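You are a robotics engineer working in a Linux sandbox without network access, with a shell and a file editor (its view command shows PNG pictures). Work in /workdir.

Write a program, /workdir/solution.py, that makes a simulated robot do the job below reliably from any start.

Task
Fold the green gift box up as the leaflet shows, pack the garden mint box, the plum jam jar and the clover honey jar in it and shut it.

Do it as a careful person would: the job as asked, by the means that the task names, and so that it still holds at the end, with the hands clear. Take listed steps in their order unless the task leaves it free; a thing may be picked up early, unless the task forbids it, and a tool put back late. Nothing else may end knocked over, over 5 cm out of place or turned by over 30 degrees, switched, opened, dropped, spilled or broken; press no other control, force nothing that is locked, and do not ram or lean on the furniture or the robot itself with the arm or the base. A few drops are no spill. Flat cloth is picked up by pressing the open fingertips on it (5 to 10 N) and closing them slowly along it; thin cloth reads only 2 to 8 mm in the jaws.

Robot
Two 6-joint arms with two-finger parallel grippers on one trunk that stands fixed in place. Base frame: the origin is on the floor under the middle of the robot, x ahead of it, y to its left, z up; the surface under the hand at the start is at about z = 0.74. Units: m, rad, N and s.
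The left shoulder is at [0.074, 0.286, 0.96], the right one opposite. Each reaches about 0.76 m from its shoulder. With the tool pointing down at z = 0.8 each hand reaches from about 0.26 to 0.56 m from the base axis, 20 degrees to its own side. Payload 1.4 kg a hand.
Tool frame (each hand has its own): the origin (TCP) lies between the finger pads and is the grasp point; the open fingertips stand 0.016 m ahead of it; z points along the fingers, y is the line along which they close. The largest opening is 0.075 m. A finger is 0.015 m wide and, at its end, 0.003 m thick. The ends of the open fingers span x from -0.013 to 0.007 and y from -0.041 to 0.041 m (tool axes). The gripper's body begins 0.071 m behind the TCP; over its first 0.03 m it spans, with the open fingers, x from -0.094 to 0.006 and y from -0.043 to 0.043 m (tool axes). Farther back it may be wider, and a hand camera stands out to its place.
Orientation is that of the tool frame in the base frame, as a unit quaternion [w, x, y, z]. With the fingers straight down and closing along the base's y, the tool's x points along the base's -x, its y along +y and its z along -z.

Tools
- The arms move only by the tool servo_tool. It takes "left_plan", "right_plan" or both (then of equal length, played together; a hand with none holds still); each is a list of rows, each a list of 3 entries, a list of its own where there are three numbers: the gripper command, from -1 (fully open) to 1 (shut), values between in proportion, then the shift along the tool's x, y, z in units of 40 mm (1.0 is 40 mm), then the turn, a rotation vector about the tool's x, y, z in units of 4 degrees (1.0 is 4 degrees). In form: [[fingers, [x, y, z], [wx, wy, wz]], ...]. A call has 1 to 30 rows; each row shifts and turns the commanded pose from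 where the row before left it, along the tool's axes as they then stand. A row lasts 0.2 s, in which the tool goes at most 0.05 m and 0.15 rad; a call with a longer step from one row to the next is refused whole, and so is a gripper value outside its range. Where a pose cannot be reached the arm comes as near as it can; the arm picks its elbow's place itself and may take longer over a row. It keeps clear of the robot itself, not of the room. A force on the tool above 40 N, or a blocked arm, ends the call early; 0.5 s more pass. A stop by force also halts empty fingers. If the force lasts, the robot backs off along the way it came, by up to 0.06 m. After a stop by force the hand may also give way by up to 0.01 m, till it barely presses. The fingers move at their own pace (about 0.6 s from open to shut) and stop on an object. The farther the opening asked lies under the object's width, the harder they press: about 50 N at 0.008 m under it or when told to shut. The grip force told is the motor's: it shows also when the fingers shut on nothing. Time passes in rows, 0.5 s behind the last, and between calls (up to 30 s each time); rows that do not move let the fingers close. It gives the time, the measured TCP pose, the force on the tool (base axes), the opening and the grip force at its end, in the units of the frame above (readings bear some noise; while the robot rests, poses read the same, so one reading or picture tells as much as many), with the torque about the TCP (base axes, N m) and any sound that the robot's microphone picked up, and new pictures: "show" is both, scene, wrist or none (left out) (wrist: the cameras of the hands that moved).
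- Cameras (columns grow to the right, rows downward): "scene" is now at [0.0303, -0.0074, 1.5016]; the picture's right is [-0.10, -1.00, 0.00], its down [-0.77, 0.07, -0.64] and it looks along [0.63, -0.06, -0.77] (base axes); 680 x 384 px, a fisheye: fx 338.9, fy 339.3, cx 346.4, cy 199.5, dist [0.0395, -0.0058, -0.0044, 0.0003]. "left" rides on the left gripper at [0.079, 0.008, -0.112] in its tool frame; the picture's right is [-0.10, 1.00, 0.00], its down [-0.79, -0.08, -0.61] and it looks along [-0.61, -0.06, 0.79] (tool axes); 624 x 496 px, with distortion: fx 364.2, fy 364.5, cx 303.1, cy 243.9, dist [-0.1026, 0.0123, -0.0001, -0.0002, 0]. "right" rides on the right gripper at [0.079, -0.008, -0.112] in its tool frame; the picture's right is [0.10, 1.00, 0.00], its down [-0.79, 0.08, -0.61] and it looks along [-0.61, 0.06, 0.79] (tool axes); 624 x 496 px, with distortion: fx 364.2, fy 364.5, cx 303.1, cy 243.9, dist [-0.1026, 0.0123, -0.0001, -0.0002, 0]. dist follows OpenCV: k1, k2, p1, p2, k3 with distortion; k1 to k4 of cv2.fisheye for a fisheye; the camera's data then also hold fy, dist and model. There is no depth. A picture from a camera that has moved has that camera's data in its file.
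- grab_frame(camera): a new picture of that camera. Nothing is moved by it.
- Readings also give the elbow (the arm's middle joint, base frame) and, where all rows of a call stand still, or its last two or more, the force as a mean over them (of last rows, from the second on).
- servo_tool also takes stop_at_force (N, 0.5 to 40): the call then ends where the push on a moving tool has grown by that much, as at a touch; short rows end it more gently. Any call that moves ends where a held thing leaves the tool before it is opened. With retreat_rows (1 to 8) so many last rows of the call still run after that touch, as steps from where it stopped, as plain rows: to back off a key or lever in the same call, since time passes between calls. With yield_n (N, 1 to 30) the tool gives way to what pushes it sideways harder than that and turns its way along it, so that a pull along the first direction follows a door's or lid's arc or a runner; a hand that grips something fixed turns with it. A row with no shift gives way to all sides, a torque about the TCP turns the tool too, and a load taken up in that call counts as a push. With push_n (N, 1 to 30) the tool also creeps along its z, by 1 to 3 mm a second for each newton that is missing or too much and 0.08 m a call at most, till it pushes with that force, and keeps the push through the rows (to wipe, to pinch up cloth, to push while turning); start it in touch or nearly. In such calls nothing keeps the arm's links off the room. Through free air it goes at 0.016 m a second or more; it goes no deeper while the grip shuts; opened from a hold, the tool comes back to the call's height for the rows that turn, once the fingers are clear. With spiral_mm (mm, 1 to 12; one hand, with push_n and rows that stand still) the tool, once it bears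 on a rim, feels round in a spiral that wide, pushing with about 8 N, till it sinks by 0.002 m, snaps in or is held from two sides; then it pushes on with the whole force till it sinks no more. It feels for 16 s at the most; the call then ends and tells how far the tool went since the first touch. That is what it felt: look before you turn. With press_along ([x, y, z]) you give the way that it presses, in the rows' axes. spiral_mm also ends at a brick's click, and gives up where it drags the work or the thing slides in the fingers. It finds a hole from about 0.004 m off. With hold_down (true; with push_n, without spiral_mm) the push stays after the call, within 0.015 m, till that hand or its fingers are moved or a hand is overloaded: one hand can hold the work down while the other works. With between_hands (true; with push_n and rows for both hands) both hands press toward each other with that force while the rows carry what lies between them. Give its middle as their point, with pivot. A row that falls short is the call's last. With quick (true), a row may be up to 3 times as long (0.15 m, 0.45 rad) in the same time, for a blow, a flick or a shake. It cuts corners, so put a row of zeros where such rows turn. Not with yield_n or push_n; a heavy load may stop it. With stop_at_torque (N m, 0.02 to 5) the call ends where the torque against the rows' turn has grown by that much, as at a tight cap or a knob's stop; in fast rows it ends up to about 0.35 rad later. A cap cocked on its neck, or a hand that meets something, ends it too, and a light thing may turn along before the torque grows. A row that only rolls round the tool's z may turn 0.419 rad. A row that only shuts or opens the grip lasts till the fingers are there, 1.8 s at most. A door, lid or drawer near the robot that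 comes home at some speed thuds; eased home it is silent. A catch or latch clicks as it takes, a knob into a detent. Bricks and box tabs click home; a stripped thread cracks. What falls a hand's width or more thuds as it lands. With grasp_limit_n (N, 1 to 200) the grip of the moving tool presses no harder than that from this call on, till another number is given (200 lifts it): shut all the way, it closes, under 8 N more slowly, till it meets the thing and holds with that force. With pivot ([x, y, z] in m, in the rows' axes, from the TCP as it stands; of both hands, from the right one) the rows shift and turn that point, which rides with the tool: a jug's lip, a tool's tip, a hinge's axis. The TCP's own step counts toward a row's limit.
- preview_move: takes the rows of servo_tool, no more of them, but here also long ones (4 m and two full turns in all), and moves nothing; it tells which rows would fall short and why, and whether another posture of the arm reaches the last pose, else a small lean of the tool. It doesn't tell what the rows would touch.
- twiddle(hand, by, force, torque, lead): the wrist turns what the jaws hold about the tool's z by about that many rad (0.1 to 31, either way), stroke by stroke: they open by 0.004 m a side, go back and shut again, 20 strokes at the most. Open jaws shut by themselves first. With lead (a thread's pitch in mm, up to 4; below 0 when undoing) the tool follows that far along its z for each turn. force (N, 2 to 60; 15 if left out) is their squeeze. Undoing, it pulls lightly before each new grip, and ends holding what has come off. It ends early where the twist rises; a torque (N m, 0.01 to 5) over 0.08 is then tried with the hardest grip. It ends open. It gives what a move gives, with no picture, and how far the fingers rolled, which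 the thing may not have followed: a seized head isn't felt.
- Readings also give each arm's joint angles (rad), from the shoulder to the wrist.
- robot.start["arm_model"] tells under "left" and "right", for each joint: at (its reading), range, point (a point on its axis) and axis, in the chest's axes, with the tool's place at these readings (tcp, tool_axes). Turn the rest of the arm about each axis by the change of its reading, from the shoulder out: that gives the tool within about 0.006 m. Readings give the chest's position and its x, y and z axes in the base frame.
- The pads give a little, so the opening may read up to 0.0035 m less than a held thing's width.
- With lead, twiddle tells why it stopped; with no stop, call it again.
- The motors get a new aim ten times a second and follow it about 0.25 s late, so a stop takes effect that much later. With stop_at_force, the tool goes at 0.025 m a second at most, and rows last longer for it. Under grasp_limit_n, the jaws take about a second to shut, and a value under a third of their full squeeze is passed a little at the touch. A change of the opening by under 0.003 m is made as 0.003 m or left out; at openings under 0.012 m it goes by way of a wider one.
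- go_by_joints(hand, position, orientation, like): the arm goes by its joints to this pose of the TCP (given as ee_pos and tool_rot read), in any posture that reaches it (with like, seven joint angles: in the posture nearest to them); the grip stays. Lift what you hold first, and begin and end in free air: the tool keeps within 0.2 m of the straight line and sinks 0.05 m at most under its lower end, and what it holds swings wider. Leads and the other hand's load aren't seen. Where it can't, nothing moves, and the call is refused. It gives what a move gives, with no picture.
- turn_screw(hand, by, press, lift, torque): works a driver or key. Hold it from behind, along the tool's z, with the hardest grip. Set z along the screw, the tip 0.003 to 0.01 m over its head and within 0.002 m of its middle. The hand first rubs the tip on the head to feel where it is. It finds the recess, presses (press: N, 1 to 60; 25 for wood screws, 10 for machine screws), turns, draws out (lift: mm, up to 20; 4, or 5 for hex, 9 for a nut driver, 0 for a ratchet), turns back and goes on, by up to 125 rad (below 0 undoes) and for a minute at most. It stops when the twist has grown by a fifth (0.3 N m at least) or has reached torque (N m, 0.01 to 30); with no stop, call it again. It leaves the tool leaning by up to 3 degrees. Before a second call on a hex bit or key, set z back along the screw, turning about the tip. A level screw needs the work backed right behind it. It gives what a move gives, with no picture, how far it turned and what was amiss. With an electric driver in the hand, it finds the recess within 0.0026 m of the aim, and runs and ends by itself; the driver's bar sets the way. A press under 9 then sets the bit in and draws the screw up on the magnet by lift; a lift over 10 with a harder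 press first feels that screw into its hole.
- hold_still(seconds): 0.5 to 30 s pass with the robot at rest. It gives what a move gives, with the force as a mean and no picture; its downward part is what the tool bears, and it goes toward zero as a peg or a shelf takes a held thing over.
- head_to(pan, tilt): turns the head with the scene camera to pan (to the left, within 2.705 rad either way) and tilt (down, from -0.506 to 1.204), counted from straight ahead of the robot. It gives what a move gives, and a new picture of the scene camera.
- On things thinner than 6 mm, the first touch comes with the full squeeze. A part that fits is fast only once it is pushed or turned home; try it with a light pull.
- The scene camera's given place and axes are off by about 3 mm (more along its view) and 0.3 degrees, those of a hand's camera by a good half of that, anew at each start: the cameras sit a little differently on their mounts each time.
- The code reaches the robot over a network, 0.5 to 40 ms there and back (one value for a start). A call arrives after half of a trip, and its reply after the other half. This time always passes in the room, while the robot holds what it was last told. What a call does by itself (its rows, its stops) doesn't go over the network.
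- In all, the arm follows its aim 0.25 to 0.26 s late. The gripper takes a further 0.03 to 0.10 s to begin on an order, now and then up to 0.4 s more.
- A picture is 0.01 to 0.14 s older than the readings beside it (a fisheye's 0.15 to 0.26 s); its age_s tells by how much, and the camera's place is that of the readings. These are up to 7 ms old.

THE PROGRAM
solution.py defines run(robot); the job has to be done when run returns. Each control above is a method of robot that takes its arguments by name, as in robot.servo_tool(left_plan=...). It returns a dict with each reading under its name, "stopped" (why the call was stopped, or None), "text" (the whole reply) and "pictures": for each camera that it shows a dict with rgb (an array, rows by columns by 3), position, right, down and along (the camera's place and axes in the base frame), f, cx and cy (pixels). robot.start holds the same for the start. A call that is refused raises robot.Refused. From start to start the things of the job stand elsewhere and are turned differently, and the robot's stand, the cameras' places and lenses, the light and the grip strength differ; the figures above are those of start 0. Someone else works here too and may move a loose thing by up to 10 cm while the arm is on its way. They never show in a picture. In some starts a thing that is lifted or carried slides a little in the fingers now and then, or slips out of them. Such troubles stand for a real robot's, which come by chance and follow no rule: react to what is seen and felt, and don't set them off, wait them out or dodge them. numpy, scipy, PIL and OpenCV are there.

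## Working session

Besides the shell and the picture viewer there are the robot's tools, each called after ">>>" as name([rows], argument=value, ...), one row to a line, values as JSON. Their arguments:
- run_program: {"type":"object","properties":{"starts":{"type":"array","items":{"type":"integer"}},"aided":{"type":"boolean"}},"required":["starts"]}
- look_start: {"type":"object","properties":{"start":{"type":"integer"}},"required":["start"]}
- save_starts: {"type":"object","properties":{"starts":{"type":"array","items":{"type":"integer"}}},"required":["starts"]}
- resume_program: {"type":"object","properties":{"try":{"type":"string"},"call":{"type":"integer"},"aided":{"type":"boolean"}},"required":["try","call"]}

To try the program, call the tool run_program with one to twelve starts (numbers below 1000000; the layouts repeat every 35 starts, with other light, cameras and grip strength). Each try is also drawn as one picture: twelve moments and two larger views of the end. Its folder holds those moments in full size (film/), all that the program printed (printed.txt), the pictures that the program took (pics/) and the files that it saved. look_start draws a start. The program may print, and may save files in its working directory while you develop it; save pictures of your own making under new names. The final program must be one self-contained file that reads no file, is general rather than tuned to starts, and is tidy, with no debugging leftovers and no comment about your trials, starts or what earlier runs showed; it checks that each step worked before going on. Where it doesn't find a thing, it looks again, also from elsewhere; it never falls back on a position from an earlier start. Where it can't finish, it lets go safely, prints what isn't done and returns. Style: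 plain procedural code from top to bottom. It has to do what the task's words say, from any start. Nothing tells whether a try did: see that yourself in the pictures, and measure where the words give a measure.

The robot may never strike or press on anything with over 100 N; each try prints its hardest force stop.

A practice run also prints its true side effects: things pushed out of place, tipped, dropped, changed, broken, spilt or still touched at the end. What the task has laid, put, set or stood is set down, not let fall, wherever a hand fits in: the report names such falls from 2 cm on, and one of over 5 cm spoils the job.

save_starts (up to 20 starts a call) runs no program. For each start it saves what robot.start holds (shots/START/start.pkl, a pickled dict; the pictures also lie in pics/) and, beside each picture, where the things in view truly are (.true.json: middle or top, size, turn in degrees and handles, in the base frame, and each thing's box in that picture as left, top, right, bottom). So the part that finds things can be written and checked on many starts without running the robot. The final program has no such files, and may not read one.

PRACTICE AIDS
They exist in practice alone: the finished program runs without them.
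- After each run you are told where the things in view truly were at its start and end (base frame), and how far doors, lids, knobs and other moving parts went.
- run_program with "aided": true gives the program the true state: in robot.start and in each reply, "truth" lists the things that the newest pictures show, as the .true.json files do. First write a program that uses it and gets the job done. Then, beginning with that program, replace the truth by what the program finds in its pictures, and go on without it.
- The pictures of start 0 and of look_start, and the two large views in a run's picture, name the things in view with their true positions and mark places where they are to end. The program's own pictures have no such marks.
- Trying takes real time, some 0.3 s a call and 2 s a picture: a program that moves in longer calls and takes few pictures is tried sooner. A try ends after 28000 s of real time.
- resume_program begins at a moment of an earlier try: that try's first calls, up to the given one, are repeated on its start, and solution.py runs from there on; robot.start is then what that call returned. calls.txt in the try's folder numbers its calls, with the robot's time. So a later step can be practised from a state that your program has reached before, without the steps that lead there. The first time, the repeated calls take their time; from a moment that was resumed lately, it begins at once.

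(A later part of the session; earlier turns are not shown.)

```bash
cd /workdir/dev && cat table.py
```

```text
# ---------------------------------------------------------------- finding the blank and calibrating on it
def park(h):
    travel(h, (vec(0.34, 0.47 * SIDE[h], 0.96), hand(180 + 25 * SIDE[h], 180 + 30 * SIDE[h], 15), 75, NONE))
def find_blank():
    for pan in (0.1, 0.6, -0.5):
        read(S['robot'].head_to(pan=pan, tilt=1.0))
        wait(0.5)
        views = [snap('scene')]
        KNOWN[:3] = 0.47 * np.cos(pan + 0.35), 0.47 * np.sin(pan + 0.35), -np.pi / 2
        search_box(views, 0.216, 0.018, 170, 10)
        if search_box(views, 0.015, 0.005, 9, 3) > 0.75:
            DOUBT[:] = fit(views, (8, 4, 3, 2), loosen({}))[0]
            return
    raise RuntimeError('the flat box is not to be seen')
def in_free_air(h, q):
    p, R = fk(h, q)
    hull = p + R @ TIP + HULL @ R.T
    return (hull > [0.21, -0.62, TABLE + 0.1]).all() and (hull < [0.6, 0.62, 1.3]).all() and (hull[:, 1] * SIDE[h] > -0.32).all() and p[0] > 0.27
def go_to_viewpoint(h, dice):
    """takes the hand to one more posture from which its camera sees the blank"""
    for _ in range(9000):
        R = hand(*dice.uniform([0, 0, 0], [360, 360, 55]))
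        camera = world(dice.uniform([-110, -40, 0], [110, 150, 0])) - R @ S[h]['eye'][1][:, 2] * dice.uniform(0.25, 0.42)
        p = camera - R @ S[h]['eye'][0]
        q, margin = reading_for(h, p, R)
        if margin > 0.15 and all(in_free_air(h, between) for between in np.linspace(q, S[h]['q'], 10)[:-1]):
            travel(h, (p + R @ TIP, R, 75, NONE))
            return
    raise RuntimeError('the %s camera finds no view of the blank' % h)
def calibrate(h, count):
    """learns from pictures of the flat blank how the arm and its camera truly stand"""
    dice = np.random.default_rng(count)
    for _ in range(3):
        look()
        views = [snap('scene')]
        for _ in range(count):
            go_to_viewpoint(h, dice)
            views.append(snap(h))
        while not all(in_free_air(h, q) for q in np.linspace(S[h]['q'], S[h]['parked'], 10)[1:-1]):
            go_to_viewpoint(h, dice)
        park(h)
        before = KNOWN[:3].copy()
        look()
        if np.abs((KNOWN[:3] - before) / [0.002, 0.002, 0.01]).max() < 1:
            break
    prior, doubt = loosen({}), DOUBT.copy()
    for view in views:
        unsure = DOUBT[SLOT[view['camera']], SLOT[view['camera']]].trace() > 0.002
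        DOUBT[:] = fit([view], (45, 30, 20, 12, 8, 5, 3, 2) if unsure else (16, 12, 8, 5, 3, 2), KNOWN.copy())[0]
    DOUBT[:] = doubt
    DOUBT[:], agree = fit(views, (4, 3, 2, 2), prior)
    if agree < 40 * count:
        raise RuntimeError('the %s camera does not make out the blank' % h)

# ---------------------------------------------------------------- the table and the tray
def from_above(view, centre, cells, cell):
    """the logarithms of red, green and blue on a level grid around a point (rows along x, columns along y), and where they are known"""
    C, A, _ = camera_pose(view)
    grid = np.mgrid[-cells:cells + 1, -cells:cells + 1, 0:1][..., 0].transpose(1, 2, 0) * cell
    rays = (centre + grid - C) @ A
    image = pick(view['rgb'], project(view, rays))
    return np.log(np.float32(image) + 8).transpose(2, 0, 1), image.any(2) & (rays[..., 2] > 0.55 * np.linalg.norm(rays, axis=2))
def best_match(maps, pattern, size, centre, cell, turns):
    """slides and turns a pattern, a function of x and y in mm, over maps; gives its best place, turn and score"""
    n, best = int(size / cell / 1000), (None, 0, -np.inf)
    x, y = np.mgrid[-n:n + 1, -n:n + 1] * cell * 1000
    for yaw in turns:
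        kernels = pattern(x * cos(yaw) + y * sin(yaw), y * cos(yaw) - x * sin(yaw))
        score = sum(cv2.filter2D(np.float32(image), -1, np.float32(kernel), borderType=cv2.BORDER_CONSTANT) for image, kernel in zip(maps, kernels))
        if score.max() > best[2]:
            best = centre + cell * vec(*(np.array(np.unravel_index(score.argmax(), score.shape)) - len(score) // 2), 0), yaw, score.max()
    return best
def share(mask):
    return mask / mask.sum()
def survey_table():
    """gives how near the table's front edge is, and how far the room behind the box's place reaches"""
    (red, green, blue), _ = from_above(snap('scene'), vec(0.5, 0.1, TABLE), 100, 0.004)
    wood = wooden(red, green, blue)
    free = wood & (green > np.median(green[wood]) - 0.35) | (green - red > -0.07) & (green - blue > 0.2)
    near = np.flatnonzero(free[:88, 25:175].mean(1) < 0.3).max(initial=0)
    far = 113 + np.flatnonzero(free[113:, 107:158].mean(1) < 0.8).min(initial=88)
    return 0.1 + 0.004 * near, 0.1 + 0.004 * far
def tray_pattern(x, y):
    beyond = np.maximum(np.abs(x) - 65, np.abs(y) - 135)
    return [(share((beyond < 0) & (beyond > -22)) - share((beyond > 0) & (beyond < 22))) / 2]
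def find_tray(view, near=vec(0.45, -0.2, 0), span=0.36):
    """gives the middle of the tray at the height of its rim and its turn, or None"""
    centre, turns = vec(*near[:2], TABLE + 0.011), range(0, 180, 5)
    for cell in (0.005, 0.002):
        (red, green, blue), known = from_above(view, centre, int(span / cell), cell)
        wood = wooden(red, green, blue)
        if not wood.any():
            return None
        grey = np.clip(4 - 6 * (red - blue) / np.percentile((red - blue)[wood], 60), -1, 1)
        grey = np.where(green - red > 0.15, -1, grey) * (known & (green > np.median(green[wood]) - 0.6))
        centre, yaw, score = best_match([grey], tray_pattern, 175, centre, cell, turns)
        span, turns = 0.19, np.arange(yaw - 4, yaw + 4.1)
    return (centre, yaw) if score > 0.5 else None
def slide_tray(tray, goal):
    """the right hand takes the tray by a long rim and slides its middle to that y"""
    h = 'right'
    def way(centre, yaw):
        choices = []
        for lean in (0, 20, 40):
            for side, along in ((1, 90), (1, -90), (-1, 90), (-1, -90)):
                R = hand(yaw + along, yaw + along, lean)
                p = centre + side * vec(cos(yaw), sin(yaw), 0) * 0.064 + UP * (0.007 * sin(lean) - 0.006)
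                end, off = p + [0, goal - centre[1], 0], UP * 0.07 - R[:, 2] * 0.05
                choices.append([(place, R, 26, NONE) for place in (p + off, p, end, end + off)])
        return easiest(h, choices)
    for _ in range(3):
        travel(h, way(*tray)[0])
        before, tray = tray[0], find_tray(snap(h), tray[0], 0.26) or tray
        if np.linalg.norm(tray[0] - before) < 0.015:
            break
    above, (p, R, _, _), (end, *_), away = way(*tray)
    travel(h, above)
    move(h, [(p + UP * 0.018, R, 26, NONE)])
    settle(h)
    move(h, [(p, R, 26, -3 * UP)], speed=30)
    press = -UP * bear(h, 6)
    move(h, [(p, R, 0, press)], rest=5, grasp_limit_n=35)
    if S[h]['width'] > 1.5:
        move(h, [(end, R, 0, press + [0, 3 * np.sign(end[1] - p[1]), 0])], speed=50)
        p = end
    move(h, [(p, R, 22, NONE)], rest=2, grasp_limit_n=200)
    move(h, [(p + away[0] - end, R, 22, NONE)])
    park(h)
def blank_points(place, points):
    return points @ rz(place[2]).T / 1000 + [*place[:2], TABLE]
def clear_the_way(places):
    """slides the tray to the right if the blank would come near it at any of these places"""
    swept = np.vstack([blank_points(place, EDGE_POINT[EDGE_CUT]) for place in places])
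    for _ in range(3):
        tray = find_tray(snap('scene'))
        if tray is None:
            return
        def gap(shift):
            within = np.abs((swept - tray[0] + [0, shift, 0]) @ turn(UP, tray[1]))[:, :2] - [0.065, 0.135]
            return np.linalg.norm(np.maximum(within, 0), axis=1).min()
        if gap(0) > 0.035:
            return
        S.setdefault('tray', tray[0][1])
        slide_tray(tray, tray[0][1] - next(shift for shift in np.arange(0.02, 1, 0.005) if gap(shift) > 0.05))
def drag_blank(goal):
    """two fingertips press on the flat blank and take it to its place, stretch by stretch"""
    spots = np.c_[np.mgrid[-200:201:20, -100:260:20].reshape(2, -1).T, np.full(378, CARD)]
    flat = [i for i, name in enumerate(NAMES) if name not in S['bent']]
    spots = spots[np.isin([panel_at(spots[:, :2] + 18 * vec(cos(a), sin(a))) for a in range(0, 360, 45)], flat).all(0)]
    for _ in range(8):
        look()
        way = goal - KNOWN[:3]
        way[2] = (way[2] + np.pi) % (2 * np.pi) - np.pi
        if np.abs(way / [0.008, 0.015, 0.07]).max() < 1:
            return
        places = np.linspace(KNOWN[:3], KNOWN[:3] + way / max(1, abs(way[2]) / 0.65), 6)
        paths, keys = np.array([blank_points(place, spots) for place in places]), {}
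        for h in SIDE:
            distance = np.linalg.norm((paths - shoulder(h))[..., :2], axis=2)
            fault = np.max([max(0.3, S['edge'] + 0.03) - paths[..., 0], distance - 0.57, 0.27 - distance, 0 * distance], axis=(0, 1))
            aside = np.minimum(SIDE[h] * (paths[..., 1] - places[:, 1:2]), 0.12).min(0)
            k = np.argmax(aside - 10 * fault - 0.2 * np.linalg.norm(spots, axis=1) / 1000)
            path, (x, y, _) = paths[:, k], shoulder(h) - paths[3, k]
            R = hand(*np.degrees([np.arctan2(y, x)] * 2), np.interp(distance[:, k].max(), [0.36, 0.57], [0, 40]))
            pull = 2 * (path[-1] - path[0]) / np.linalg.norm(path[-1] - path[0]) - 8 * UP
            keys[h] = [(p + UP * 0.007 * max(0, -R[2, 0]), R, 0, pull) for p in path]
            travel(h, (path[0] + UP * 0.08, R, 0, NONE))
        before = KNOWN[:2].copy()
        look(*SIDE)
        if np.linalg.norm(KNOWN[:2] - before) < 0.012:
            move_both(*[[(p + UP * 0.012, R, 0, NONE)] for p, R, _, _ in (keys[h][0] for h in SIDE)])
            move_both(*[[(*keys[h][0][:3], -8 * UP)] for h in SIDE], speed=30)
            for h in SIDE:
                bear(h, 8)
            move_both(*[[(p, R, 0, pull * [1, 1, 0] + S[h]['aim'][3]) for p, R, _, pull in keys[h]] for h in SIDE], speed=50)
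            move_both(*[[(p + UP * lift, R, 0, NONE) for lift in (0, 0.09)] for p, R, _, _ in (keys[h][-1] for h in SIDE)])
            KNOWN[:3] = places[-1]
        for h in SIDE:
            park(h)
    raise RuntimeError('the blank cannot be brought to a working place')
def workplace(offset):
    """the place for folding, turned by so many degrees from the left arm's line"""
    return vec(S['x'], 0.17, np.arctan2(-0.13, S['x'] - 0.06) + np.radians(offset))
def lay_out():
    for h in SIDE:
        park(h)
        S[h]['parked'] = S[h]['q']
    find_blank()
    for h in SIDE:
        calibrate(h, 7)
    S['edge'], far = survey_table()
    S['x'] = max(np.clip(far - 0.31, 0.35, 0.37), S['edge'] + 0.075)
    clear_the_way([*np.linspace(KNOWN[:3], workplace(-68), 6), workplace(-50)])
    drag_blank(workplace(-68))
    read(S['robot'].head_to(pan=0.1, tilt=1.0))
    for h in SIDE:
        calibrate(h, 10)
```

```bash
cd /workdir/dev && cat fold.py
```

```text
# ---------------------------------------------------------------- holding and carrying
def other(h):
    return 'left' if h == 'right' else 'right'
def own(h, R):
    """an orientation meant for the right side of the box, as the hand h needs it on its own side"""
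    return R if h == 'right' else np.diag([-1, 1, 1]) @ R @ np.diag([1, -1, 1])
def across(h, v):
    return vec(*v) * [-SIDE[h], 1, 1]
def sided(h, p, R, width, force=NONE):
    return pose(across(h, p), own(h, R), width, across(h, force))
def finger(h, p, R, width, which, force=NONE):
    """like sided, but p is the straight edge of one fingertip, the one on the side 'which'"""
    return sided(h, vec(*p) - R @ [7, np.sign(R[:, 1] @ which) * width / 2, 0], R, width, force)
def stand_by(h, width=0):
    travel(h, sided(h, (215, 15, 135), hand(-25, -25, 15), width))
def check(condition, trouble):
    if not condition:
        raise RuntimeError(trouble)
def hold_base(p, R, newtons):
    """the right hand's shut fingertips hold the base down"""
    travel('right', pose(vec(*p, 100) - R[:, 2] * [40, 40, 0], R, 0))
    look('right')
    move('right', [pose((*p, 16), R)])
    settle('right', 2.5)
    move('right', [pose((*p, 3), R, 0, -3 * UP)], speed=30)
    bear('right', newtons)
def let_go(h, width=30, height=0.09):
    p, R, w, F = S[h]['aim']
    move(h, [(p, R, w, NONE)], rest=0)
    if width:
        move(h, [(p, R, width, NONE)], rest=2, grasp_limit_n=200)
    move(h, [(p + UP * 0.03, R, width, NONE), (p + UP * height - R[:, 2] * [0.04, 0.04, 0], R, width, NONE)])
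def carry(h, goal):
    """slides the box, which this hand grips by a wall, to that place on the table"""
    for _ in range(3):
        look()
        way = goal - KNOWN[:3]
        if np.abs(way / [0.007, 0.012, 0.05]).max() < 1:
            return
        (_, _, w, F), (p, R), origin = S[h]['aim'], tip(h), box_frame()[0]
        p[2] = S[h]['aim'][0][2]
        keys = [(origin + [*way[:2] * t, 0.004] + rz(way[2] * t) @ (p - origin), rz(way[2] * t) @ R, w, NONE) for t in np.linspace(0, 1, 5)]
        move(h, keys, speed=60)
        settle(h, 3, 2)
        move(h, [(keys[-1][0] - UP * 0.004, keys[-1][1], w, F)], speed=60)
        KNOWN[:3] = goal
    look()
    check(np.abs((goal - KNOWN[:3]) / [0.02, 0.03, 0.15]).max() < 1, 'the box does not follow the hand')

# ---------------------------------------------------------------- bending the creases of the flat blank
def springs_back_to(most):
    return 0.66 * most - 12
def pinch(name, at, camera, tilt, wanted):
    """one fingertip holds the card down at a crease while the other lifts the panel by its edge, till it stays that far up"""
    h, (_, _, out, outline) = 'left', PANELS[name]
    o = vec(cos(out), sin(out), 0)
    length = np.max((np.array(outline) - at) @ o[:2])
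    start = length + 12
    def key(R, d, degrees, z=3, gap=start, width=start, press=0):
        T = turn([-o[1], o[0], 0], -degrees)
        return pose(vec(*at, z) - o * d + T @ (o * gap / 2 + UP * 7 * max(0, -R[2, 0])), T @ R, width, -UP * press)
    above = easiest(h, [[key(hand(camera, camera, lean), 5, a, z) for a, z in ((-3, 70), (-3, 3), (tilt, 3))] for lean in (0, 8, 16, 24, 32)])[0]
    R, likely = turn([-o[1], o[0], 0], -3) @ box_frame()[1].T @ above[1], angle(name)
    travel(h, above)
    for _ in range(5):
        look(h, expect={name: likely})
        raised = max(0, angle(name))
        if raised > wanted:
            return
        move(h, [key(R, 5, -3, 45), key(R, 5, -3, 14)])
        settle(h)
        move(h, [key(R, 5, -3, press=18)], speed=30)
        d = start / 2 - (local(tip(h)[0]) - vec(*at, 0)) @ o
        move(h, [key(R, d, -3, gap=length * cos(raised) + d, width=0, press=18)], rest=5, grasp_limit_n=14)
        gap = S[h]['width'] + 2
        if gap > 0.7 * length:
            move(h, [key(R, d, a, gap=gap - 2 * sin(a), width=0, press=18) for a in np.linspace(2, tilt, 10)], speed=60, rest=2, grasp_limit_n=9)
            move(h, [key(R, d, a, gap=gap, width=0, press=18) for a in np.linspace(tilt, tilt * 0.6, 4)], speed=80, rest=0)
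            move(h, [key(R, d, tilt * 0.6, press=8)], rest=2, grasp_limit_n=200)
            move(h, [key(R, d, tilt * 0.4, 15), key(R, d, 0, 20), key(R, d, 0, 80)])
            likely = springs_back_to(raised + tilt)
        else:
            move(h, [key(R, d, -3, 6), key(R, d, 0, 80)], grasp_limit_n=200)
    raise RuntimeError('the %s does not stay bent' % name)
def flip_back_ear(side):
    """the left hand takes a raised back ear by its faces and bends it over till it stays upright"""
    h, name, most = 'left', side + ' back ear', 148
    def key(degrees, r, width, press=0):
        R = turn([0, -SIDE[side], 0], 90 - degrees) @ hand(-90, -90, 41)
        return pose(across(side, (94.9 + r * cos(degrees), 97, 1.5 + r * sin(degrees))), R, width, -UP * press)
    for _ in range(3):
        first = np.clip(angle(name) + 10, 50, 90)
        travel(h, key(first + 8, 100, 40))
        move(h, [key(first, 65, 40)])
        settle(h)
        move(h, [key(first, 28, 30)], speed=60)
        move(h, [key(first, 28, 0)], rest=5, grasp_limit_n=30)
        move(h, [key(a, 28, 0, 7) for a in np.linspace(first + 4, most, 8)], speed=90)
        wait(5)
        move(h, [key(a, 28, 0, 5) for a in (120, 92)])
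        move(h, [key(90, 30, 30)], rest=2, grasp_limit_n=200)
        move(h, [key(90, 110, 50)])
        look(h, expect={name: 86})
        if angle(name) > 79:
            return
        most = min(162, most + 8)
    check(angle(name) > 72, 'the %s does not stay up' % name)
def bend_flaps():
    stand_by('left', 72)
    pinch('right inner', (168.2, 0), -90, 55, 13)
    pinch('front', (-35, -59), 180, 46, 13)
    pinch('left inner', (-168.2, 0), -90, 55, 13)
    pinch('left wing', (-87.1, 190), -90, 52, 11)
def fold_back_ears():
    for side in ('right', 'left'):
        pinch(side + ' back ear', across(side, (94.9, 86, 0))[:2], -90, 58, 32)
        flip_back_ear(side)
    stand_by('left', 75)

# ---------------------------------------------------------------- front wall and front ears
def behind(wall, x, degrees, r):
    """a point on the outer face of the front (-1) or back (+1) wall"""
    return vec(x, wall * (59 + r * cos(degrees) + 1.5 * sin(degrees)), 1.5 + r * sin(degrees) - 1.5 * cos(degrees))
def spring(wall, degrees, r):
    """the push that the crease of that wall takes"""
    return vec(0, -wall * sin(degrees), cos(degrees)) * (100 + 1.6 * degrees) / r
def on_front(degrees, push=1, shift=NONE):
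    """the left hand astride the front wall: its outer finger rides on the wall's edge, and later pushes on its face"""
    r, width, lean, below, more = (np.interp(degrees, (21, 35, 50, 65, 85, 100, 120, 135, 156), values) for values in (
        (62.6, 62.6, 62.6, 62.6, 62.6, 54, 54, 54, 54), (75, 75, 75, 75, 60, 45, 40, 32, 24), (4, 6, 9, 13, 17, 22, 26, 28, 28),
        (17, 17, 16, 14, 10, 0, 0, 0, 0), (0, 0, 0, 0, 0, 1, 1, 1.3, 1.7)))
    force = spring(-1, degrees, 54) * more if more else vec(0, 3.7, 1.3 * (degrees > 30))
    return finger('left', behind(-1, -14, degrees, r) - UP * below + shift, turn([1, 0, 0], lean) @ hand(0, 0, 43), width, [0, -1, 0], force * push)
def brace(newtons):
    p, R, w, F = S['right']['aim']
    move('right', [(p, R, w, box_frame()[1] @ vec(0, -newtons, F[2]))], rest=0)
def raise_front():
    h, most = 'left', 156
    stand_by('right')
    hold_base((82, 16), hand(0, -20, 39), 28)
    for _ in range(3):
        first = angle('front')
        travel(h, on_front(first, 0, (0, -7, 80)))
        look(h)
        move(h, [on_front(first, 0, (0, -7, 0))])
        settle(h)
        brace(3)
        move(h, [on_front(a) for a in (first, 35, 50, 65, 85) if a >= first], speed=50)
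        move(h, [on_front(a) for a in (100, 120, 135, most)], speed=70)
        settle(h, 2, 3)
        wait(10)
        brace(0)
        move(h, [on_front(120, 0, (0, -3, 0)), on_front(100, 0, (0, -5, 0)), on_front(85, 0, (0, -12, 0)), on_front(85, 0, (0, -12, 60))])
        look(h, expect={'front': 89, 'left front ear': -28, 'right front ear': -28})
        if angle('front') > 85:
            return
        most = min(164, most + 5)
    check(angle('front') > 81, 'the front wall does not stay up')
def grip_front(h):
    def key(r, width, press=0):
        return sided(h, behind(-1, 58, angle('front'), r) + [0, 1.5, 0], turn([1, 0, 0], 90 - angle('front')) @ hand(0, 0, 32), width, -UP * press)
    travel(h, key(115, 40))
    look(h)
    move(h, [key(38, 36)])
    settle(h)
    move(h, [key(38, 0)], rest=5, grasp_limit_n=25)
    check(1 < S[h]['width'] < 8, 'the front wall is not in the %s hand' % h)
    move(h, [key(38, 0, 14)])
def fold_front_ear(h):
    """shut fingertips sweep the ear in, while the other hand holds the front wall"""
    name, most = h + ' front ear', 142
    def key(degrees, r=42, push=1, gap=0, lift=0):
        along, normal = vec(cos(degrees), sin(degrees), 0), vec(sin(degrees), -cos(degrees), 0)
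        p = turn([1, 0, 0], 5) @ (vec(94.9, 0, 24 + lift) + along * r + normal * (6 + gap)) + [0, -59, 1.5]
        return sided(h, p, hand(-12, -8, 40), 0, -normal * 100 / r * push)
    for _ in range(3):
        first = angle(name)
        travel(h, key(first, 45, 0, 24, 70))
        move(h, [key(first, 42, 0, 20)], rest=0)
        move(h, [key(a) for a in np.linspace(first, most, 11)], speed=70)
        settle(h, 2.5, 2)
        wait(4)
        move(h, [key(a, push=0) for a in (105, 85, 65)] + [key(55, 50, 0, 25, 25), key(40, 50, 0, 25, 80)])
        look(h, expect={name: 82})
        if angle(name) > 77:
            return
        most = min(156, most + 9)
    check(angle(name) > 70, 'the %s does not stay in' % name)
def fold_front_ears():
    grip_front('left')
    let_go('right', 0)
    carry('left', workplace(-60))
    fold_front_ear('right')
    grip_front('right')
    let_go('left')
    fold_front_ear('left')
    stand_by('left', 40)
    carry('right', workplace(-50))
    let_go('right')

# ---------------------------------------------------------------- back wall and side walls
def on_lid(degrees, x, width, dip=0, pitch=22, push=0, press=0):
    """the left hand at the lid's side, its lower finger on the outer face of the lid or its wing"""
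    R = turn([1, 0, 0], degrees - 90) @ turn(UP, -dip) @ hand(0, 0, 90 - pitch)
    inward = vec(0, -sin(degrees), cos(degrees))
    p = behind(1, x, degrees, 121) + inward * (1.5 * (width == 0) + max(0, x - 87) * np.tan(np.radians(dip)))
    return finger('left', p, R, width, -inward, spring(1, degrees, 121) * push - UP * press)
def raise_back():
    """the left hand lifts the lid by its wing, which brings the back wall up, and keeps hold of it"""
    h = 'left'
    def low(x, z, width=40, press=0):
        return finger(h, (x, 180, z), turn([1, 0, 0], -90) @ turn(UP, -28) @ hand(0, 0, 110), width, -UP, -UP * press)
    hold_base((-5, 30), hand(0, -30, 36), 14)
    travel(h, low(175, 80))
    look(h, expect={'left wing': angle('left wing')})
    move(h, [low(165, 9)])
    settle(h, 2.5)
    move(h, [low(160, 3, press=3), low(125, 3, press=2)], speed=40, rest=0)
    move(h, [low(104, 8)], speed=40)
    settle(h, 3)
    move(h, [low(104, 10, 8), on_lid(1, 104, 0, 28, -20)], speed=60, rest=4, grasp_limit_n=30)
    check(S[h]['width'] > 1, 'the lid\'s wing is not in the hand')
    move(h, [on_lid(a, 104, 0, dip, -20, push) for a, dip, push in ((4, 28, 2), (14, 26, 2), (24, 25, 1))], speed=70)
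    settle(h, 3)
    move(h, [on_lid(24, 104, 30, 24, -18, 1)], rest=2)
    move(h, [on_lid(25, 68, 30, 21, -10, 1)], speed=60)
    move(h, [on_lid(37, 70, 30, 17, 2, 1), on_lid(50, 72, 30, 10, 11, 1), on_lid(65, 76, 24, 3, 19, 1), on_lid(77, 78, 16, push=1)], speed=70)
    settle(h, 3)
    move(h, [on_lid(77, 78, 0, push=1)], rest=5, grasp_limit_n=30)
    check(S[h]['width'] > 1, 'the lid is not in the hand')
    move(h, [on_lid(77, 78, 0, press=4)])
    let_go('right', 0, 0.11)
    stand_by('right')
    believe({'back': 76, 'left wing': 3})
    look('right', expect={'back': 76, 'lid': 0})
    check(angle('back') > 60, 'the back wall has not come up')
def on_inner(outer, inner, r):
    """a point on the outside of the right inner wall, and the direction into it"""
    top = max(0, min(inner / 2, inner - 22))
    R, t = folded({'right outer': outer, 'right top': top, 'right inner': inner - top})['right inner']
    return R @ [168.2 + r, 20, 0] + t, R[:, 2]
def at_side(h, p, lean, width, force=NONE, pitch=30):
    return finger(h, p, turn([0, 1, 0], lean) @ hand(-90, -90, pitch), width, [-1, 0, 0], force)
def side_angles(h, outer, top, inner, ears):
    believe({h + ' outer': outer, h + ' top': top, h + ' inner': inner, h + ' front ear': ears, h + ' back ear': ears})
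def roll_side(h):
    """one stroke raises the outer wall and rolls the inner wall over the ears"""
    first = angle(h + ' inner')
    edge = on_inner(0, first, 60.3)[0]
    travel(h, at_side(h, edge + [14, 0, 70], 32, 0))
    look(h)
    move(h, [at_side(h, (*edge[:2] + [14, 0], 7), 32, 0)])
    settle(h)
    move(h, [at_side(h, np.maximum(on_inner(o, i, 60.3)[0] + [2, 0, -18], 7), 32, 0, (-4, 0, 0)) for o, i in ((0, first), (1, max(first, 40)), (4, 55), (14, 66))], speed=50)
    def push_along(*stations):
        keys = []
        for outer, inner, lean, width, pitch in stations:
            p, n = on_inner(outer, inner, 43)
            keys.append(at_side(h, p - 3 * n, lean, width, 3.3 * n if outer < 90 else (-1, 0, -3.3), pitch))
        move(h, keys, speed=50, grasp_limit_n=15)
    push_along((30, 70, 32, 20, 38), (50, 72, 32, 72, 46), (72, 76, 30, 72, 48), (90, 86, 24, 60, 48))
    if h == 'right':
        move('left', [on_lid(94, 78, 0, press=4)], speed=60)
        settle('left')
    push_along((90, 110, 14, 54, 48), (90, 130, 6, 42, 49), (90, 150, 0, 30, 50))
    believe({'back': 88})
    side_angles(h, 90, 60, 100, 90)
def latch_side(h):
    """the palm presses the double wall down while the jaws line its tabs up with the slots, till they click"""
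    def clamp(width, press, z=16, rest=3, grip=200):
        move(h, [at_side(h, (95 - width / 2, 20, z), 0, width, -UP * press, 50)], speed=40, rest=rest, grasp_limit_n=grip)
        return 'click' in S['last']
    look()
    S[h]['contact'] = vec(0.007, 0, -0.083)
    clamp(0, 0, 34, 5)
    clamp(34, 0, 34, 1)
    clamp(34, 6)
    light = bear(h, 9)
    for _ in range(4):
        clamp(34, light)
        hard = bear(h, 30)
        clamp(34, hard, rest=15)
        clamp(34, light - 3, rest=1)
        clamp(0, light - 3, rest=5)
        clamp(0, hard - 6, rest=2)
        hard = bear(h, 30)
        heard = any(clamp(width, hard, rest=rest, grip=grip) for width, grip, rest in ((0, 12, 2), (0, 5, 12), (16, 30, 5)))
        if heard:
            clamp(16, hard, rest=8)
            break
    move(h, [at_side(h, (84, 20, 28), 0, 24, pitch=50)], speed=30, rest=2, grasp_limit_n=200)
    S[h]['contact'] = NONE
    move(h, [at_side(h, (80, 0, 90), 0, 30, pitch=40)])
    check(heard, 'the %s tabs have not clicked' % h)
    side_angles(h, 90, 90, 90, 90)
    S['bent'] -= {h + ' ' + part for part in ('inner', 'front ear', 'back ear')}
def grip_side(h, y=-12, pitch=30):
    travel(h, at_side(h, (75, y - 20, 110), 0, 40, pitch=pitch))
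    look(h)
    move(h, [at_side(h, (76, y, 32), 0, 38, pitch=pitch)])
    settle(h)
    move(h, [at_side(h, (95, y, 32), 0, 0, pitch=pitch)], rest=5, grasp_limit_n=30)
    check(5 < S[h]['width'] < 15, 'the %s wall is not in the hand' % h)
    move(h, [at_side(h, (95, y, 32), 0, 0, -12 * UP, pitch)])
def release_lid():
    p, R, w, F = S['left']['aim']
    move('left', [(p, R, 60, NONE)], rest=3, grasp_limit_n=200)
    move('left', [(p - box_frame()[1][:, 0] * 0.1, R, 60, NONE)])
    stand_by('left')
def fold_right_side():
    roll_side('right')
    latch_side('right')
def fold_left_side():
    grip_side('right')
    release_lid()
    look('left', expect={'lid': 0, 'left wing': 3})
    carry('right', vec(0.41, 0.17, np.radians(-88)))
    roll_side('left')
    latch_side('left')
    stand_by('left')
```

```bash
cd /workdir/dev && cat dbg.py stages.py mk pr chk.py dr.py
```

```text
# ======== development only
import pickle, sys, traceback
np.set_printoptions(suppress=True,linewidth=200)
TN={'front wall':'front','back wall':'back','lid':'lid','tuck flap':'tuck'}
for _s in SIDE: TN.update({_s+' front ear':_s+' front ear',_s+' back ear':_s+' back ear',_s+' outer wall':_s+' outer',_s+' wall top':_s+' top',_s+' inner wall':_s+' inner',_s+' lid wing':_s+' wing'})
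AB={n:''.join(w[0] for w in n.split()) if ' ' in n else {'front':'F','back':'B'}.get(n,n) for n in NAMES}
TRUE={}
class Log:
    def __init__(s, robot):
        s.r = robot; s.start = robot.start; s.Refused = robot.Refused; s.log = []; s.n = 0
        s.keep('start', {}, robot.start)
    def keep(s, name, kw, r):
        d = {k: v for k, v in r.items() if k != 'pictures'}
        d['pictures'] = {c: {k: (v if k != 'rgb' else cv2.imencode('.jpg', v[:, :, ::-1], [1, 97])[1]) for k, v in p.items()} for c, p in (r.get('pictures') or {}).items()}
        d['known']=KNOWN.copy(); d['at']=caller()
        s.log.append((s.n, name, kw, d))
        if d['pictures']:
          for t in r.get('truth',[]):
            k=t['name'].replace('green gift box','').strip()
            if k in TN: TRUE[TN[k]]=t['now']
            else: TRUE[k or 'box']=t
    def __getattr__(s, name):
        def f(**kw):
            s.n += 1
            r = getattr(s.r, name)(**kw)
            s.keep(name, kw, r)
            for l in r.get('text','').split('\n'):
                if 'lick' in l or 'ound' in l or 'thud' in l or 'out of reach' in l: print('! #%d'%s.n,caller(),l[:150])
            if r.get('stopped'): print('! #%d'%s.n,caller(),'STOP',str(r['stopped'])[:110])
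            return r
        return f
def caller():
    f=sys._getframe(); out=[]
    while f:
        n=f.f_code.co_name
        if f.f_globals is globals() and n[0]!='<' and n not in('caller','f','keep','send','move','move_both','travel','settle','bear','look','snap','wrapped','run','where','truth','wait','__init__','after_look'): out.append('%s:%d'%(n,f.f_lineno-f.f_code.co_firstlineno))
        f=f.f_back
    return out[0] if out else ''
def where(h,t=''):
    p,R=tip(h); Q=box_frame()[1]
    print('   m #%d'%S['robot'].n,caller(),t,h[0],local(p).round(1),'err',((p-S[h]['aim'][0])@Q*1000).round(),'F',(S[h]['force']@Q).round(),'w',round(S[h]['width'],1),S[h]['grip'])
def state(): return ' '.join('%s=%.0f'%(AB[k],v) for k,v in TRUE.items() if k in AB and abs(v)>1.5)
def truth(*cams):
    for c in ('scene',*cams): S['robot'].grab_frame(camera=c)
    b=TRUE.get('box'); print('  T #%d'%S['robot'].n,caller(),b and (b['centre'],b['yaw'],b['tilt']),state())
def wrap(name,after):
    f=globals()[name]
    def wrapped(*a,**k):
        try: r=f(*a,**k)
        except RuntimeError as e:
            if name=='look': after(None,*a,**k)
            raise
        after(r,*a,**k); return r
    globals()[name]=wrapped
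def after_look(views,*hands,expect={}):
    b=TRUE.get('box'); e=''
    if b: e='err %.0f %.0f %.0f'%(*(KNOWN[:2]-b['centre'][:2])*1000,np.degrees(KNOWN[2])-b['yaw'])+(' TILT %d'%b['tilt'] if b['tilt']>1 else '')
    print('L #%d'%S['robot'].n,caller(),'%.0f %.0f %.0f'%(KNOWN[0]*1000,KNOWN[1]*1000,np.degrees(KNOWN[2])),e,views and ','.join('%d/%d'%(v['agree'],v['belied']) for v in views),' '.join('%s %.0f(%.0f)'%(AB[k],angle(k),TRUE.get(k,-99)) for k in expect),'|',state())
wrap('look',after_look)
wrap('move',lambda r,h,*a,**k:where(h)); wrap('move_both',lambda r,*a,**k:[where(h) for h in SIDE]); wrap('settle',lambda r,h,*a,**k:where(h,'settled')); wrap('bear',lambda r,h,*a,**k:where(h,'bear %.0f'%r))
wrap('find_tray',lambda r,v,*a:print('tray',v and v['camera'],r,[TRUE.get('preserves tray',{}).get(k) for k in('centre','yaw')])); wrap('survey_table',lambda r:print('table',np.round(r,3)))
def after_cal(r,h,n):
    e=KNOWN[SLOT[h]]; print('cal',h[0],(e[6:9]*1000).round(),np.degrees(e[12:18]).round(1),'scene',(KNOWN[SLOT['scene']][:3]*1000).round(1),np.degrees(KNOWN[SLOT['scene']][3:]).round(2))
wrap('calibrate',after_cal)
def mark(name):
    S.setdefault('marks',{})[name]=pickle.dumps(({k:v for k,v in S.items() if k not in('robot','reply','marks')},KNOWN,DOUBT,TRUE))
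    print('MARK',name,S['robot'].n)
def run(robot):
    robot=Log(robot)
    begin(robot)
    first=0
    if 'RESUME' in globals():
        for name,st in RESUME.items():
            s,k,d,t=pickle.loads(st)
            if np.abs(s['left']['q']-S['left']['q']).max()+np.abs(s['right']['q']-S['right']['q']).max()<0.01:
                S.update(s); KNOWN[:]=k; DOUBT[:]=d; TRUE.update(t); first=[n for n,_ in STAGES].index(name[0])+1
    old=sys.stdout; sys.stdout=open('out.txt','w')
    try:
        for name,f in STAGES[first:]:
            f(); mark(name)
            if name==LAST: break
    except Exception: traceback.print_exc(file=sys.stdout); print(traceback.format_exc()[-200:],file=old)
    finally:
        pickle.dump(robot.log,open('log.pkl','wb')); pickle.dump(S.get('marks',{}),open('marks.pkl','wb')); sys.stdout.close(); sys.stdout=old
STAGES=[('lay',lay_out),('flaps',bend_flaps),('ears',fold_back_ears),('front',raise_front),('fears',fold_front_ears),('back',raise_back),('right',fold_right_side),('left',fold_left_side)]
#!/usr/bin/env python3
# mk LASTSTAGE [MARK RUN...]
import sys,os,glob,pickle,re
os.chdir('/workdir/dev')
src=''.join(open(f).read() for f in ['arm.py','vis.py','see.py','table.py','fold.py','items.py','lid.py','dbg.py','stages.py'] if os.path.exists(f))
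src+='\nLAST=%r\n'%sys.argv[1]
if len(sys.argv)>2:
    R={}
    for pat in sys.argv[3:]:
      for run in sorted(glob.glob('/workdir/runs/'+pat+'*')):
        m=re.findall(r'MARK %s (\d+)'%sys.argv[2],open(run+'/out.txt').read())
        if not m: continue
        n=int(m[-1])+int(open(run+'/calls.txt').read().strip().split('\n')[-1].split()[0])-pickle.load(open(run+'/log.pkl','rb'))[-1][0]
        R[sys.argv[2],run]=pickle.load(open(run+'/marks.pkl','rb'))[sys.argv[2]]
        print('resume',os.path.basename(run),n)
    src+='\nRESUME=%r\n'%R
open('/workdir/solution.py','w').write(src); compile(src,'s','exec')
#!/bin/sh
# pr RUN [grep pattern]; default hides move lines
for d in $(ls -d /workdir/runs/$1*); do echo "== $(basename $d)"; if [ -n "$2" ]; then grep -E "$2" $d/out.txt; else grep -vE '^   m |^    |\^\^' $d/out.txt; fi | sed -E 's/  */ /g; s/\[ /[/g; s/ \]/]/g; s/\. / /g; s/\.\]/]/g; s/array//g; s/np.float64//g' | cut -c1-${W:-170}; done
# dry run against an ideal robot: chk.py [starts...]
import sys,numpy as np,pickle,geo,io,contextlib
from lay import load
EDGE=dict(zip(range(35),[22,19,22,22,19,19,32,19,27,19,22,32,19,22,27,19,27,22,22,22,22,27,19,27,22,32,27,22,32,32,32,22,19,32,19]))
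src=open('/workdir/solution.py').read().split('\nRESUME=')[0]
def dry(st,hits):
    G={}; exec(src,G); S=G['S']; K=G['KNOWN']; last={}; th=load(st); T={}
    P=np.array([th[n]['centre'] for n in('garden mint box','clover honey jar','plum jam jar')]) if 'plum jam jar' in th and 'clover honey jar' in th and 'garden mint box' in th else None
    if 'preserves tray' in th: c,yaw=np.array(th['preserves tray']['centre']),th['preserves tray']['yaw']
    else: c,yaw=P[1].copy(),np.degrees(np.arctan2(*(P[0]-P[2])[1::-1]))+90
    c[2]=.751; T.update(c=c,yaw=yaw,gone=set())
    def items():
        d=np.array([-np.sin(np.radians(yaw)),np.cos(np.radians(yaw)),0]); s=np.sign((th['garden mint box']['centre']-c)@d) if 'garden mint box' in th else 1
        return {n:T['c']+d*.083*k*s for n,k in(('garden mint box',1),('clover honey jar',0),('plum jam jar',-1))}
    def note(k,d):
        fr=sys._getframe(); names=[]
        while fr:
            if fr.f_code.co_filename=='<string>' and fr.f_code.co_name not in('f','plan','move','send','run','target','settle','move_both','wrapped','<listcomp>','<lambda>'): names.append('%s:%d'%(fr.f_code.co_name,fr.f_lineno-fr.f_code.co_firstlineno))
            fr=fr.f_back
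        w='<'.join(names[:2]); h=hits.setdefault(w,{}); h[k]=min(h.get(k,(999,0)),(d,st))
    def check(h,q):
        p,R=G['true_pose'](h,q); O,Q=G['box_frame'](); geo.KNOWN[:]=K
        Pp=last[h]={k:v for k,v in geo.place(G['local'](p+R@G['TIP']),Q.T@R,S[h]['opening'],h).items()}; o='left' if h=='right' else 'right'
        Wd={k:O+X@Q.T/1000 for k,X in Pp.items()}; last[h]=np.vstack(list(Wd.values()))[::3]
        m=np.minimum(q-G['Q_LOW'],G['Q_HIGH']-q)
        if m.min()<.07: note(h[0]+'.q%d'%(m.argmin()+1),np.degrees(m.min()))
        if q[2]<.55: note(h[0]+'.far',np.degrees(q[2]))
        fr=sys._getframe(); tr=False
        while fr: tr|=fr.f_code.co_name=='travel'; fr=fr.f_back
        ang={n:G['angle'](n) for n in G['NAMES'][1:]}
        for k,X in Pp.items():
            W=Wd[k]
            if k[0]!='f' or tr:
                if X[:,2].min()<8: note(h[0]+'.'+k+'/table',X[:,2].min())
                if X[:,2].min()<260:
                  for n,d in geo.panel_dist(X[::2],ang).items():
                    if d<10: note(h[0]+'.'+k+'/'+n,d)
            for n,ci in items().items():
                d=np.hypot(np.maximum(np.linalg.norm((W-ci)[:,:2],axis=1)-.03,0),np.maximum(W[:,2]-.783,0)).min()*1000
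                if d<8 and n not in T['gone'] and n!=T.get('now'): note(h[0]+'.'+k+'/'+n[:5],d)
            if k not in('arm','motor') and W[np.abs(W[:,1])<.45,0].min(initial=1)<0.19: note(h[0]+'.'+k+'/BODY',W[:,0].min()*1000)
            d=(EDGE[st]/100+.45+(W[:,2]-.74)*.5-W[:,0])[(W[:,1]>-.05)&(W[:,2]<1.0)].min(initial=1)*1000
            if d<10: note(h[0]+'.'+k+'/leaflet',d)
        if o in last:
            d=geo.cKDTree(last[h]).query(last[o])[0].min()*1000
            if d<22: note('hands',d)
    st0=G['steps']; cnt=[0]
    def steps(h,q0,q1,w):
        r=st0(h,q0,q1,w); cnt[0]+=1
        if len(r)>2:
            for q,_ in r[::2]: check(h,q)
        elif cnt[0]%3==0: check(h,S[h]['target'])
        return r
    G['steps']=steps
    def find_blank(): b=th['green gift box']; K[:3]=*b['centre'][:2],np.radians(b['yaw'])
    def look(*h,expect={}): G['believe'](expect); return []
    def slide(tray,goal,f=G['slide_tray']): f(tray,goal); print(st,'tray shift %.2f to %.2f'%(goal-T['c'][1],goal),file=sys.stderr); T['c']=np.array([T['c'][0],goal,T['c'][2]])
    def find_item(name,*a,**k):
        T['now']=name; T['gone'].add(name)
        return (items()[name]*[1,1,0]+[0,0,.745],yaw)
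    G.update(find_blank=find_blank,look=look,snap=lambda c:{'camera':c},fit=lambda *a:(G['DOUBT'],9999),find_tray=lambda *a:(T['c'],yaw),slide_tray=slide,survey_table=lambda:(EDGE[st]/100,EDGE[st]/100+.47),find_item=find_item,truth=lambda *a:0)
    if FAST: G['calibrate']=lambda *a:0
    class Fake:
        Refused=Exception
        def __init__(s,st):
            s.start=dict(pickle.load(open(f'/workdir/shots/{st}/start.pkl','rb'))); s.d=dict(s.start,pictures={}); s.t=0; s.n=0
        def put(s,h,q):
            k=-G['SIDE'][h]; s.d[h+'_joint angles']=[k*q[0],q[1],0,q[2],q[3],k*q[4]+np.pi/2,k*q[5]]; check(h,q)
        def servo_tool(s,**k):
            for h in('left','right'):
                if h+'_plan' in k: s.put(h,S[h]['target']); n=len(k[h+'_plan']); s.d[h+'_width']=max(S[h]['opening'],0)/1000 or ({14:.062,9:.062}.get(k.get('grasp_limit_n'),.044 if T.get('now') else .003))
            s.t+=n*.2+.5; s.n+=1
            for h in('left','right'): s.d[h+'_wrist_force']=list(-S[h]['aim'][3])
            s.d['text']='click'
            return dict(s.d)
        def __getattr__(s,n): return lambda **k:dict(s.d)
    r=Fake(st); G['run'](r)
    return r.t,r.n
args=sys.argv[1:]; FAST='f' in args; starts=range(35) if 'all' in args else [int(a) for a in args if a.isdigit()] or [5]; hits={}
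for st in starts:
    t=dry(st,hits)
    if len(starts)<4: print(st,'sim time, calls',np.round(t))
for w,h in hits.items(): print(w,', '.join('%s %.0f@%d'%(k,*v) for k,v in h.items()))
# dr.py RUN n1 n2 ... : pictures of these calls with the model as it stood after the look
import sys,pickle
exec(''.join(open('/workdir/dev/'+f).read() for f in ('arm.py','vis.py','see.py','table.py')))
from lg import load,rgb
np.set_printoptions(suppress=True,linewidth=200,precision=3)
class R0:
    def __init__(s,st): s.start=st
def start(run):
    log=load(run); st=dict(log[0][3]); st['pictures']={c:rgb(p) for c,p in st['pictures'].items()}; begin(R0(st)); return log
def draw(view,reach=3,size=620):
    im=view['rgb'][:,:,::-1].copy(); turns,shifts=panels_in_room(); C,A,_=camera_pose(view)
    W=np.einsum('nij,nj->ni',turns[EDGE_PANEL],EDGE_POINT/1000)+shifts[EDGE_PANEL]; U=project(view,(W-C)@A)
    if view['camera']=='scene':
        lo,hi=U.min(0)-15,U.max(0)+15; k=min(size/(hi-lo)[0],size*.795/(hi-lo)[1]); o=(lo+hi)/2*k-[size/2,size*.4]
    else: k=size/624; o=np.zeros(2)
    im=cv2.warpAffine(im,np.array([[k,0,-o[0]],[0,k,-o[1]]]),(size,int(size*.795)),flags=cv2.INTER_CUBIC)
    pt=lambda u:tuple(int(v) for v in np.clip(np.rint(u*k-o),-999,9999))
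    for u in U: cv2.circle(im,pt(u),1,(255,0,0),-1)
    P,_,g,of,_=match_edges(view,reach,turns,shifts,EDGE_PANEL>=0)
    if len(P):
      for u,e in zip(project(view,(P+g*(of/(g*g).sum(1))[:,None]-C)@A),of): cv2.circle(im,pt(u),1,(0,255,255) if abs(e)<1.2 else (0,0,255),-1)
    return im if view['camera']=='scene' else im[::-1,::-1].copy()
def sheet(ims,n=3):
    while len(ims)%n and len(ims)>n: ims.append(ims[0]*0)
    cv2.imwrite('t.jpg',np.vstack([np.hstack(ims[i:i+n]) for i in range(0,len(ims),n)]),[1,90])
if __name__=='__main__':
    import os
    ims=[]
    for a in sys.argv[1:]:
        if '_' in a: log=start(a); continue
        n=int(a); nxt=next((e for e in log[n:] if e[1]!='grab_frame'),log[-1]); KNOWN[:]=nxt[3]['known']
        for c,p in log[n][3]['pictures'].items():
            v=as_view(c,rgb(p)); im=draw(v,size=int(os.environ.get('SZ',500))) if not os.environ.get('RAW') else (v['rgb'][::-1,::-1,::-1] if c!='scene' else cv2.resize(v['rgb'][40:334,130:500,::-1],(624,496),interpolation=cv2.INTER_CUBIC)).copy()
            cv2.putText(im,'%s %s'%(a,c),(4,16),0,0.55,(0,255,255),1); ims.append(im)
    sheet(ims,int(os.environ.get('N',3)))
```

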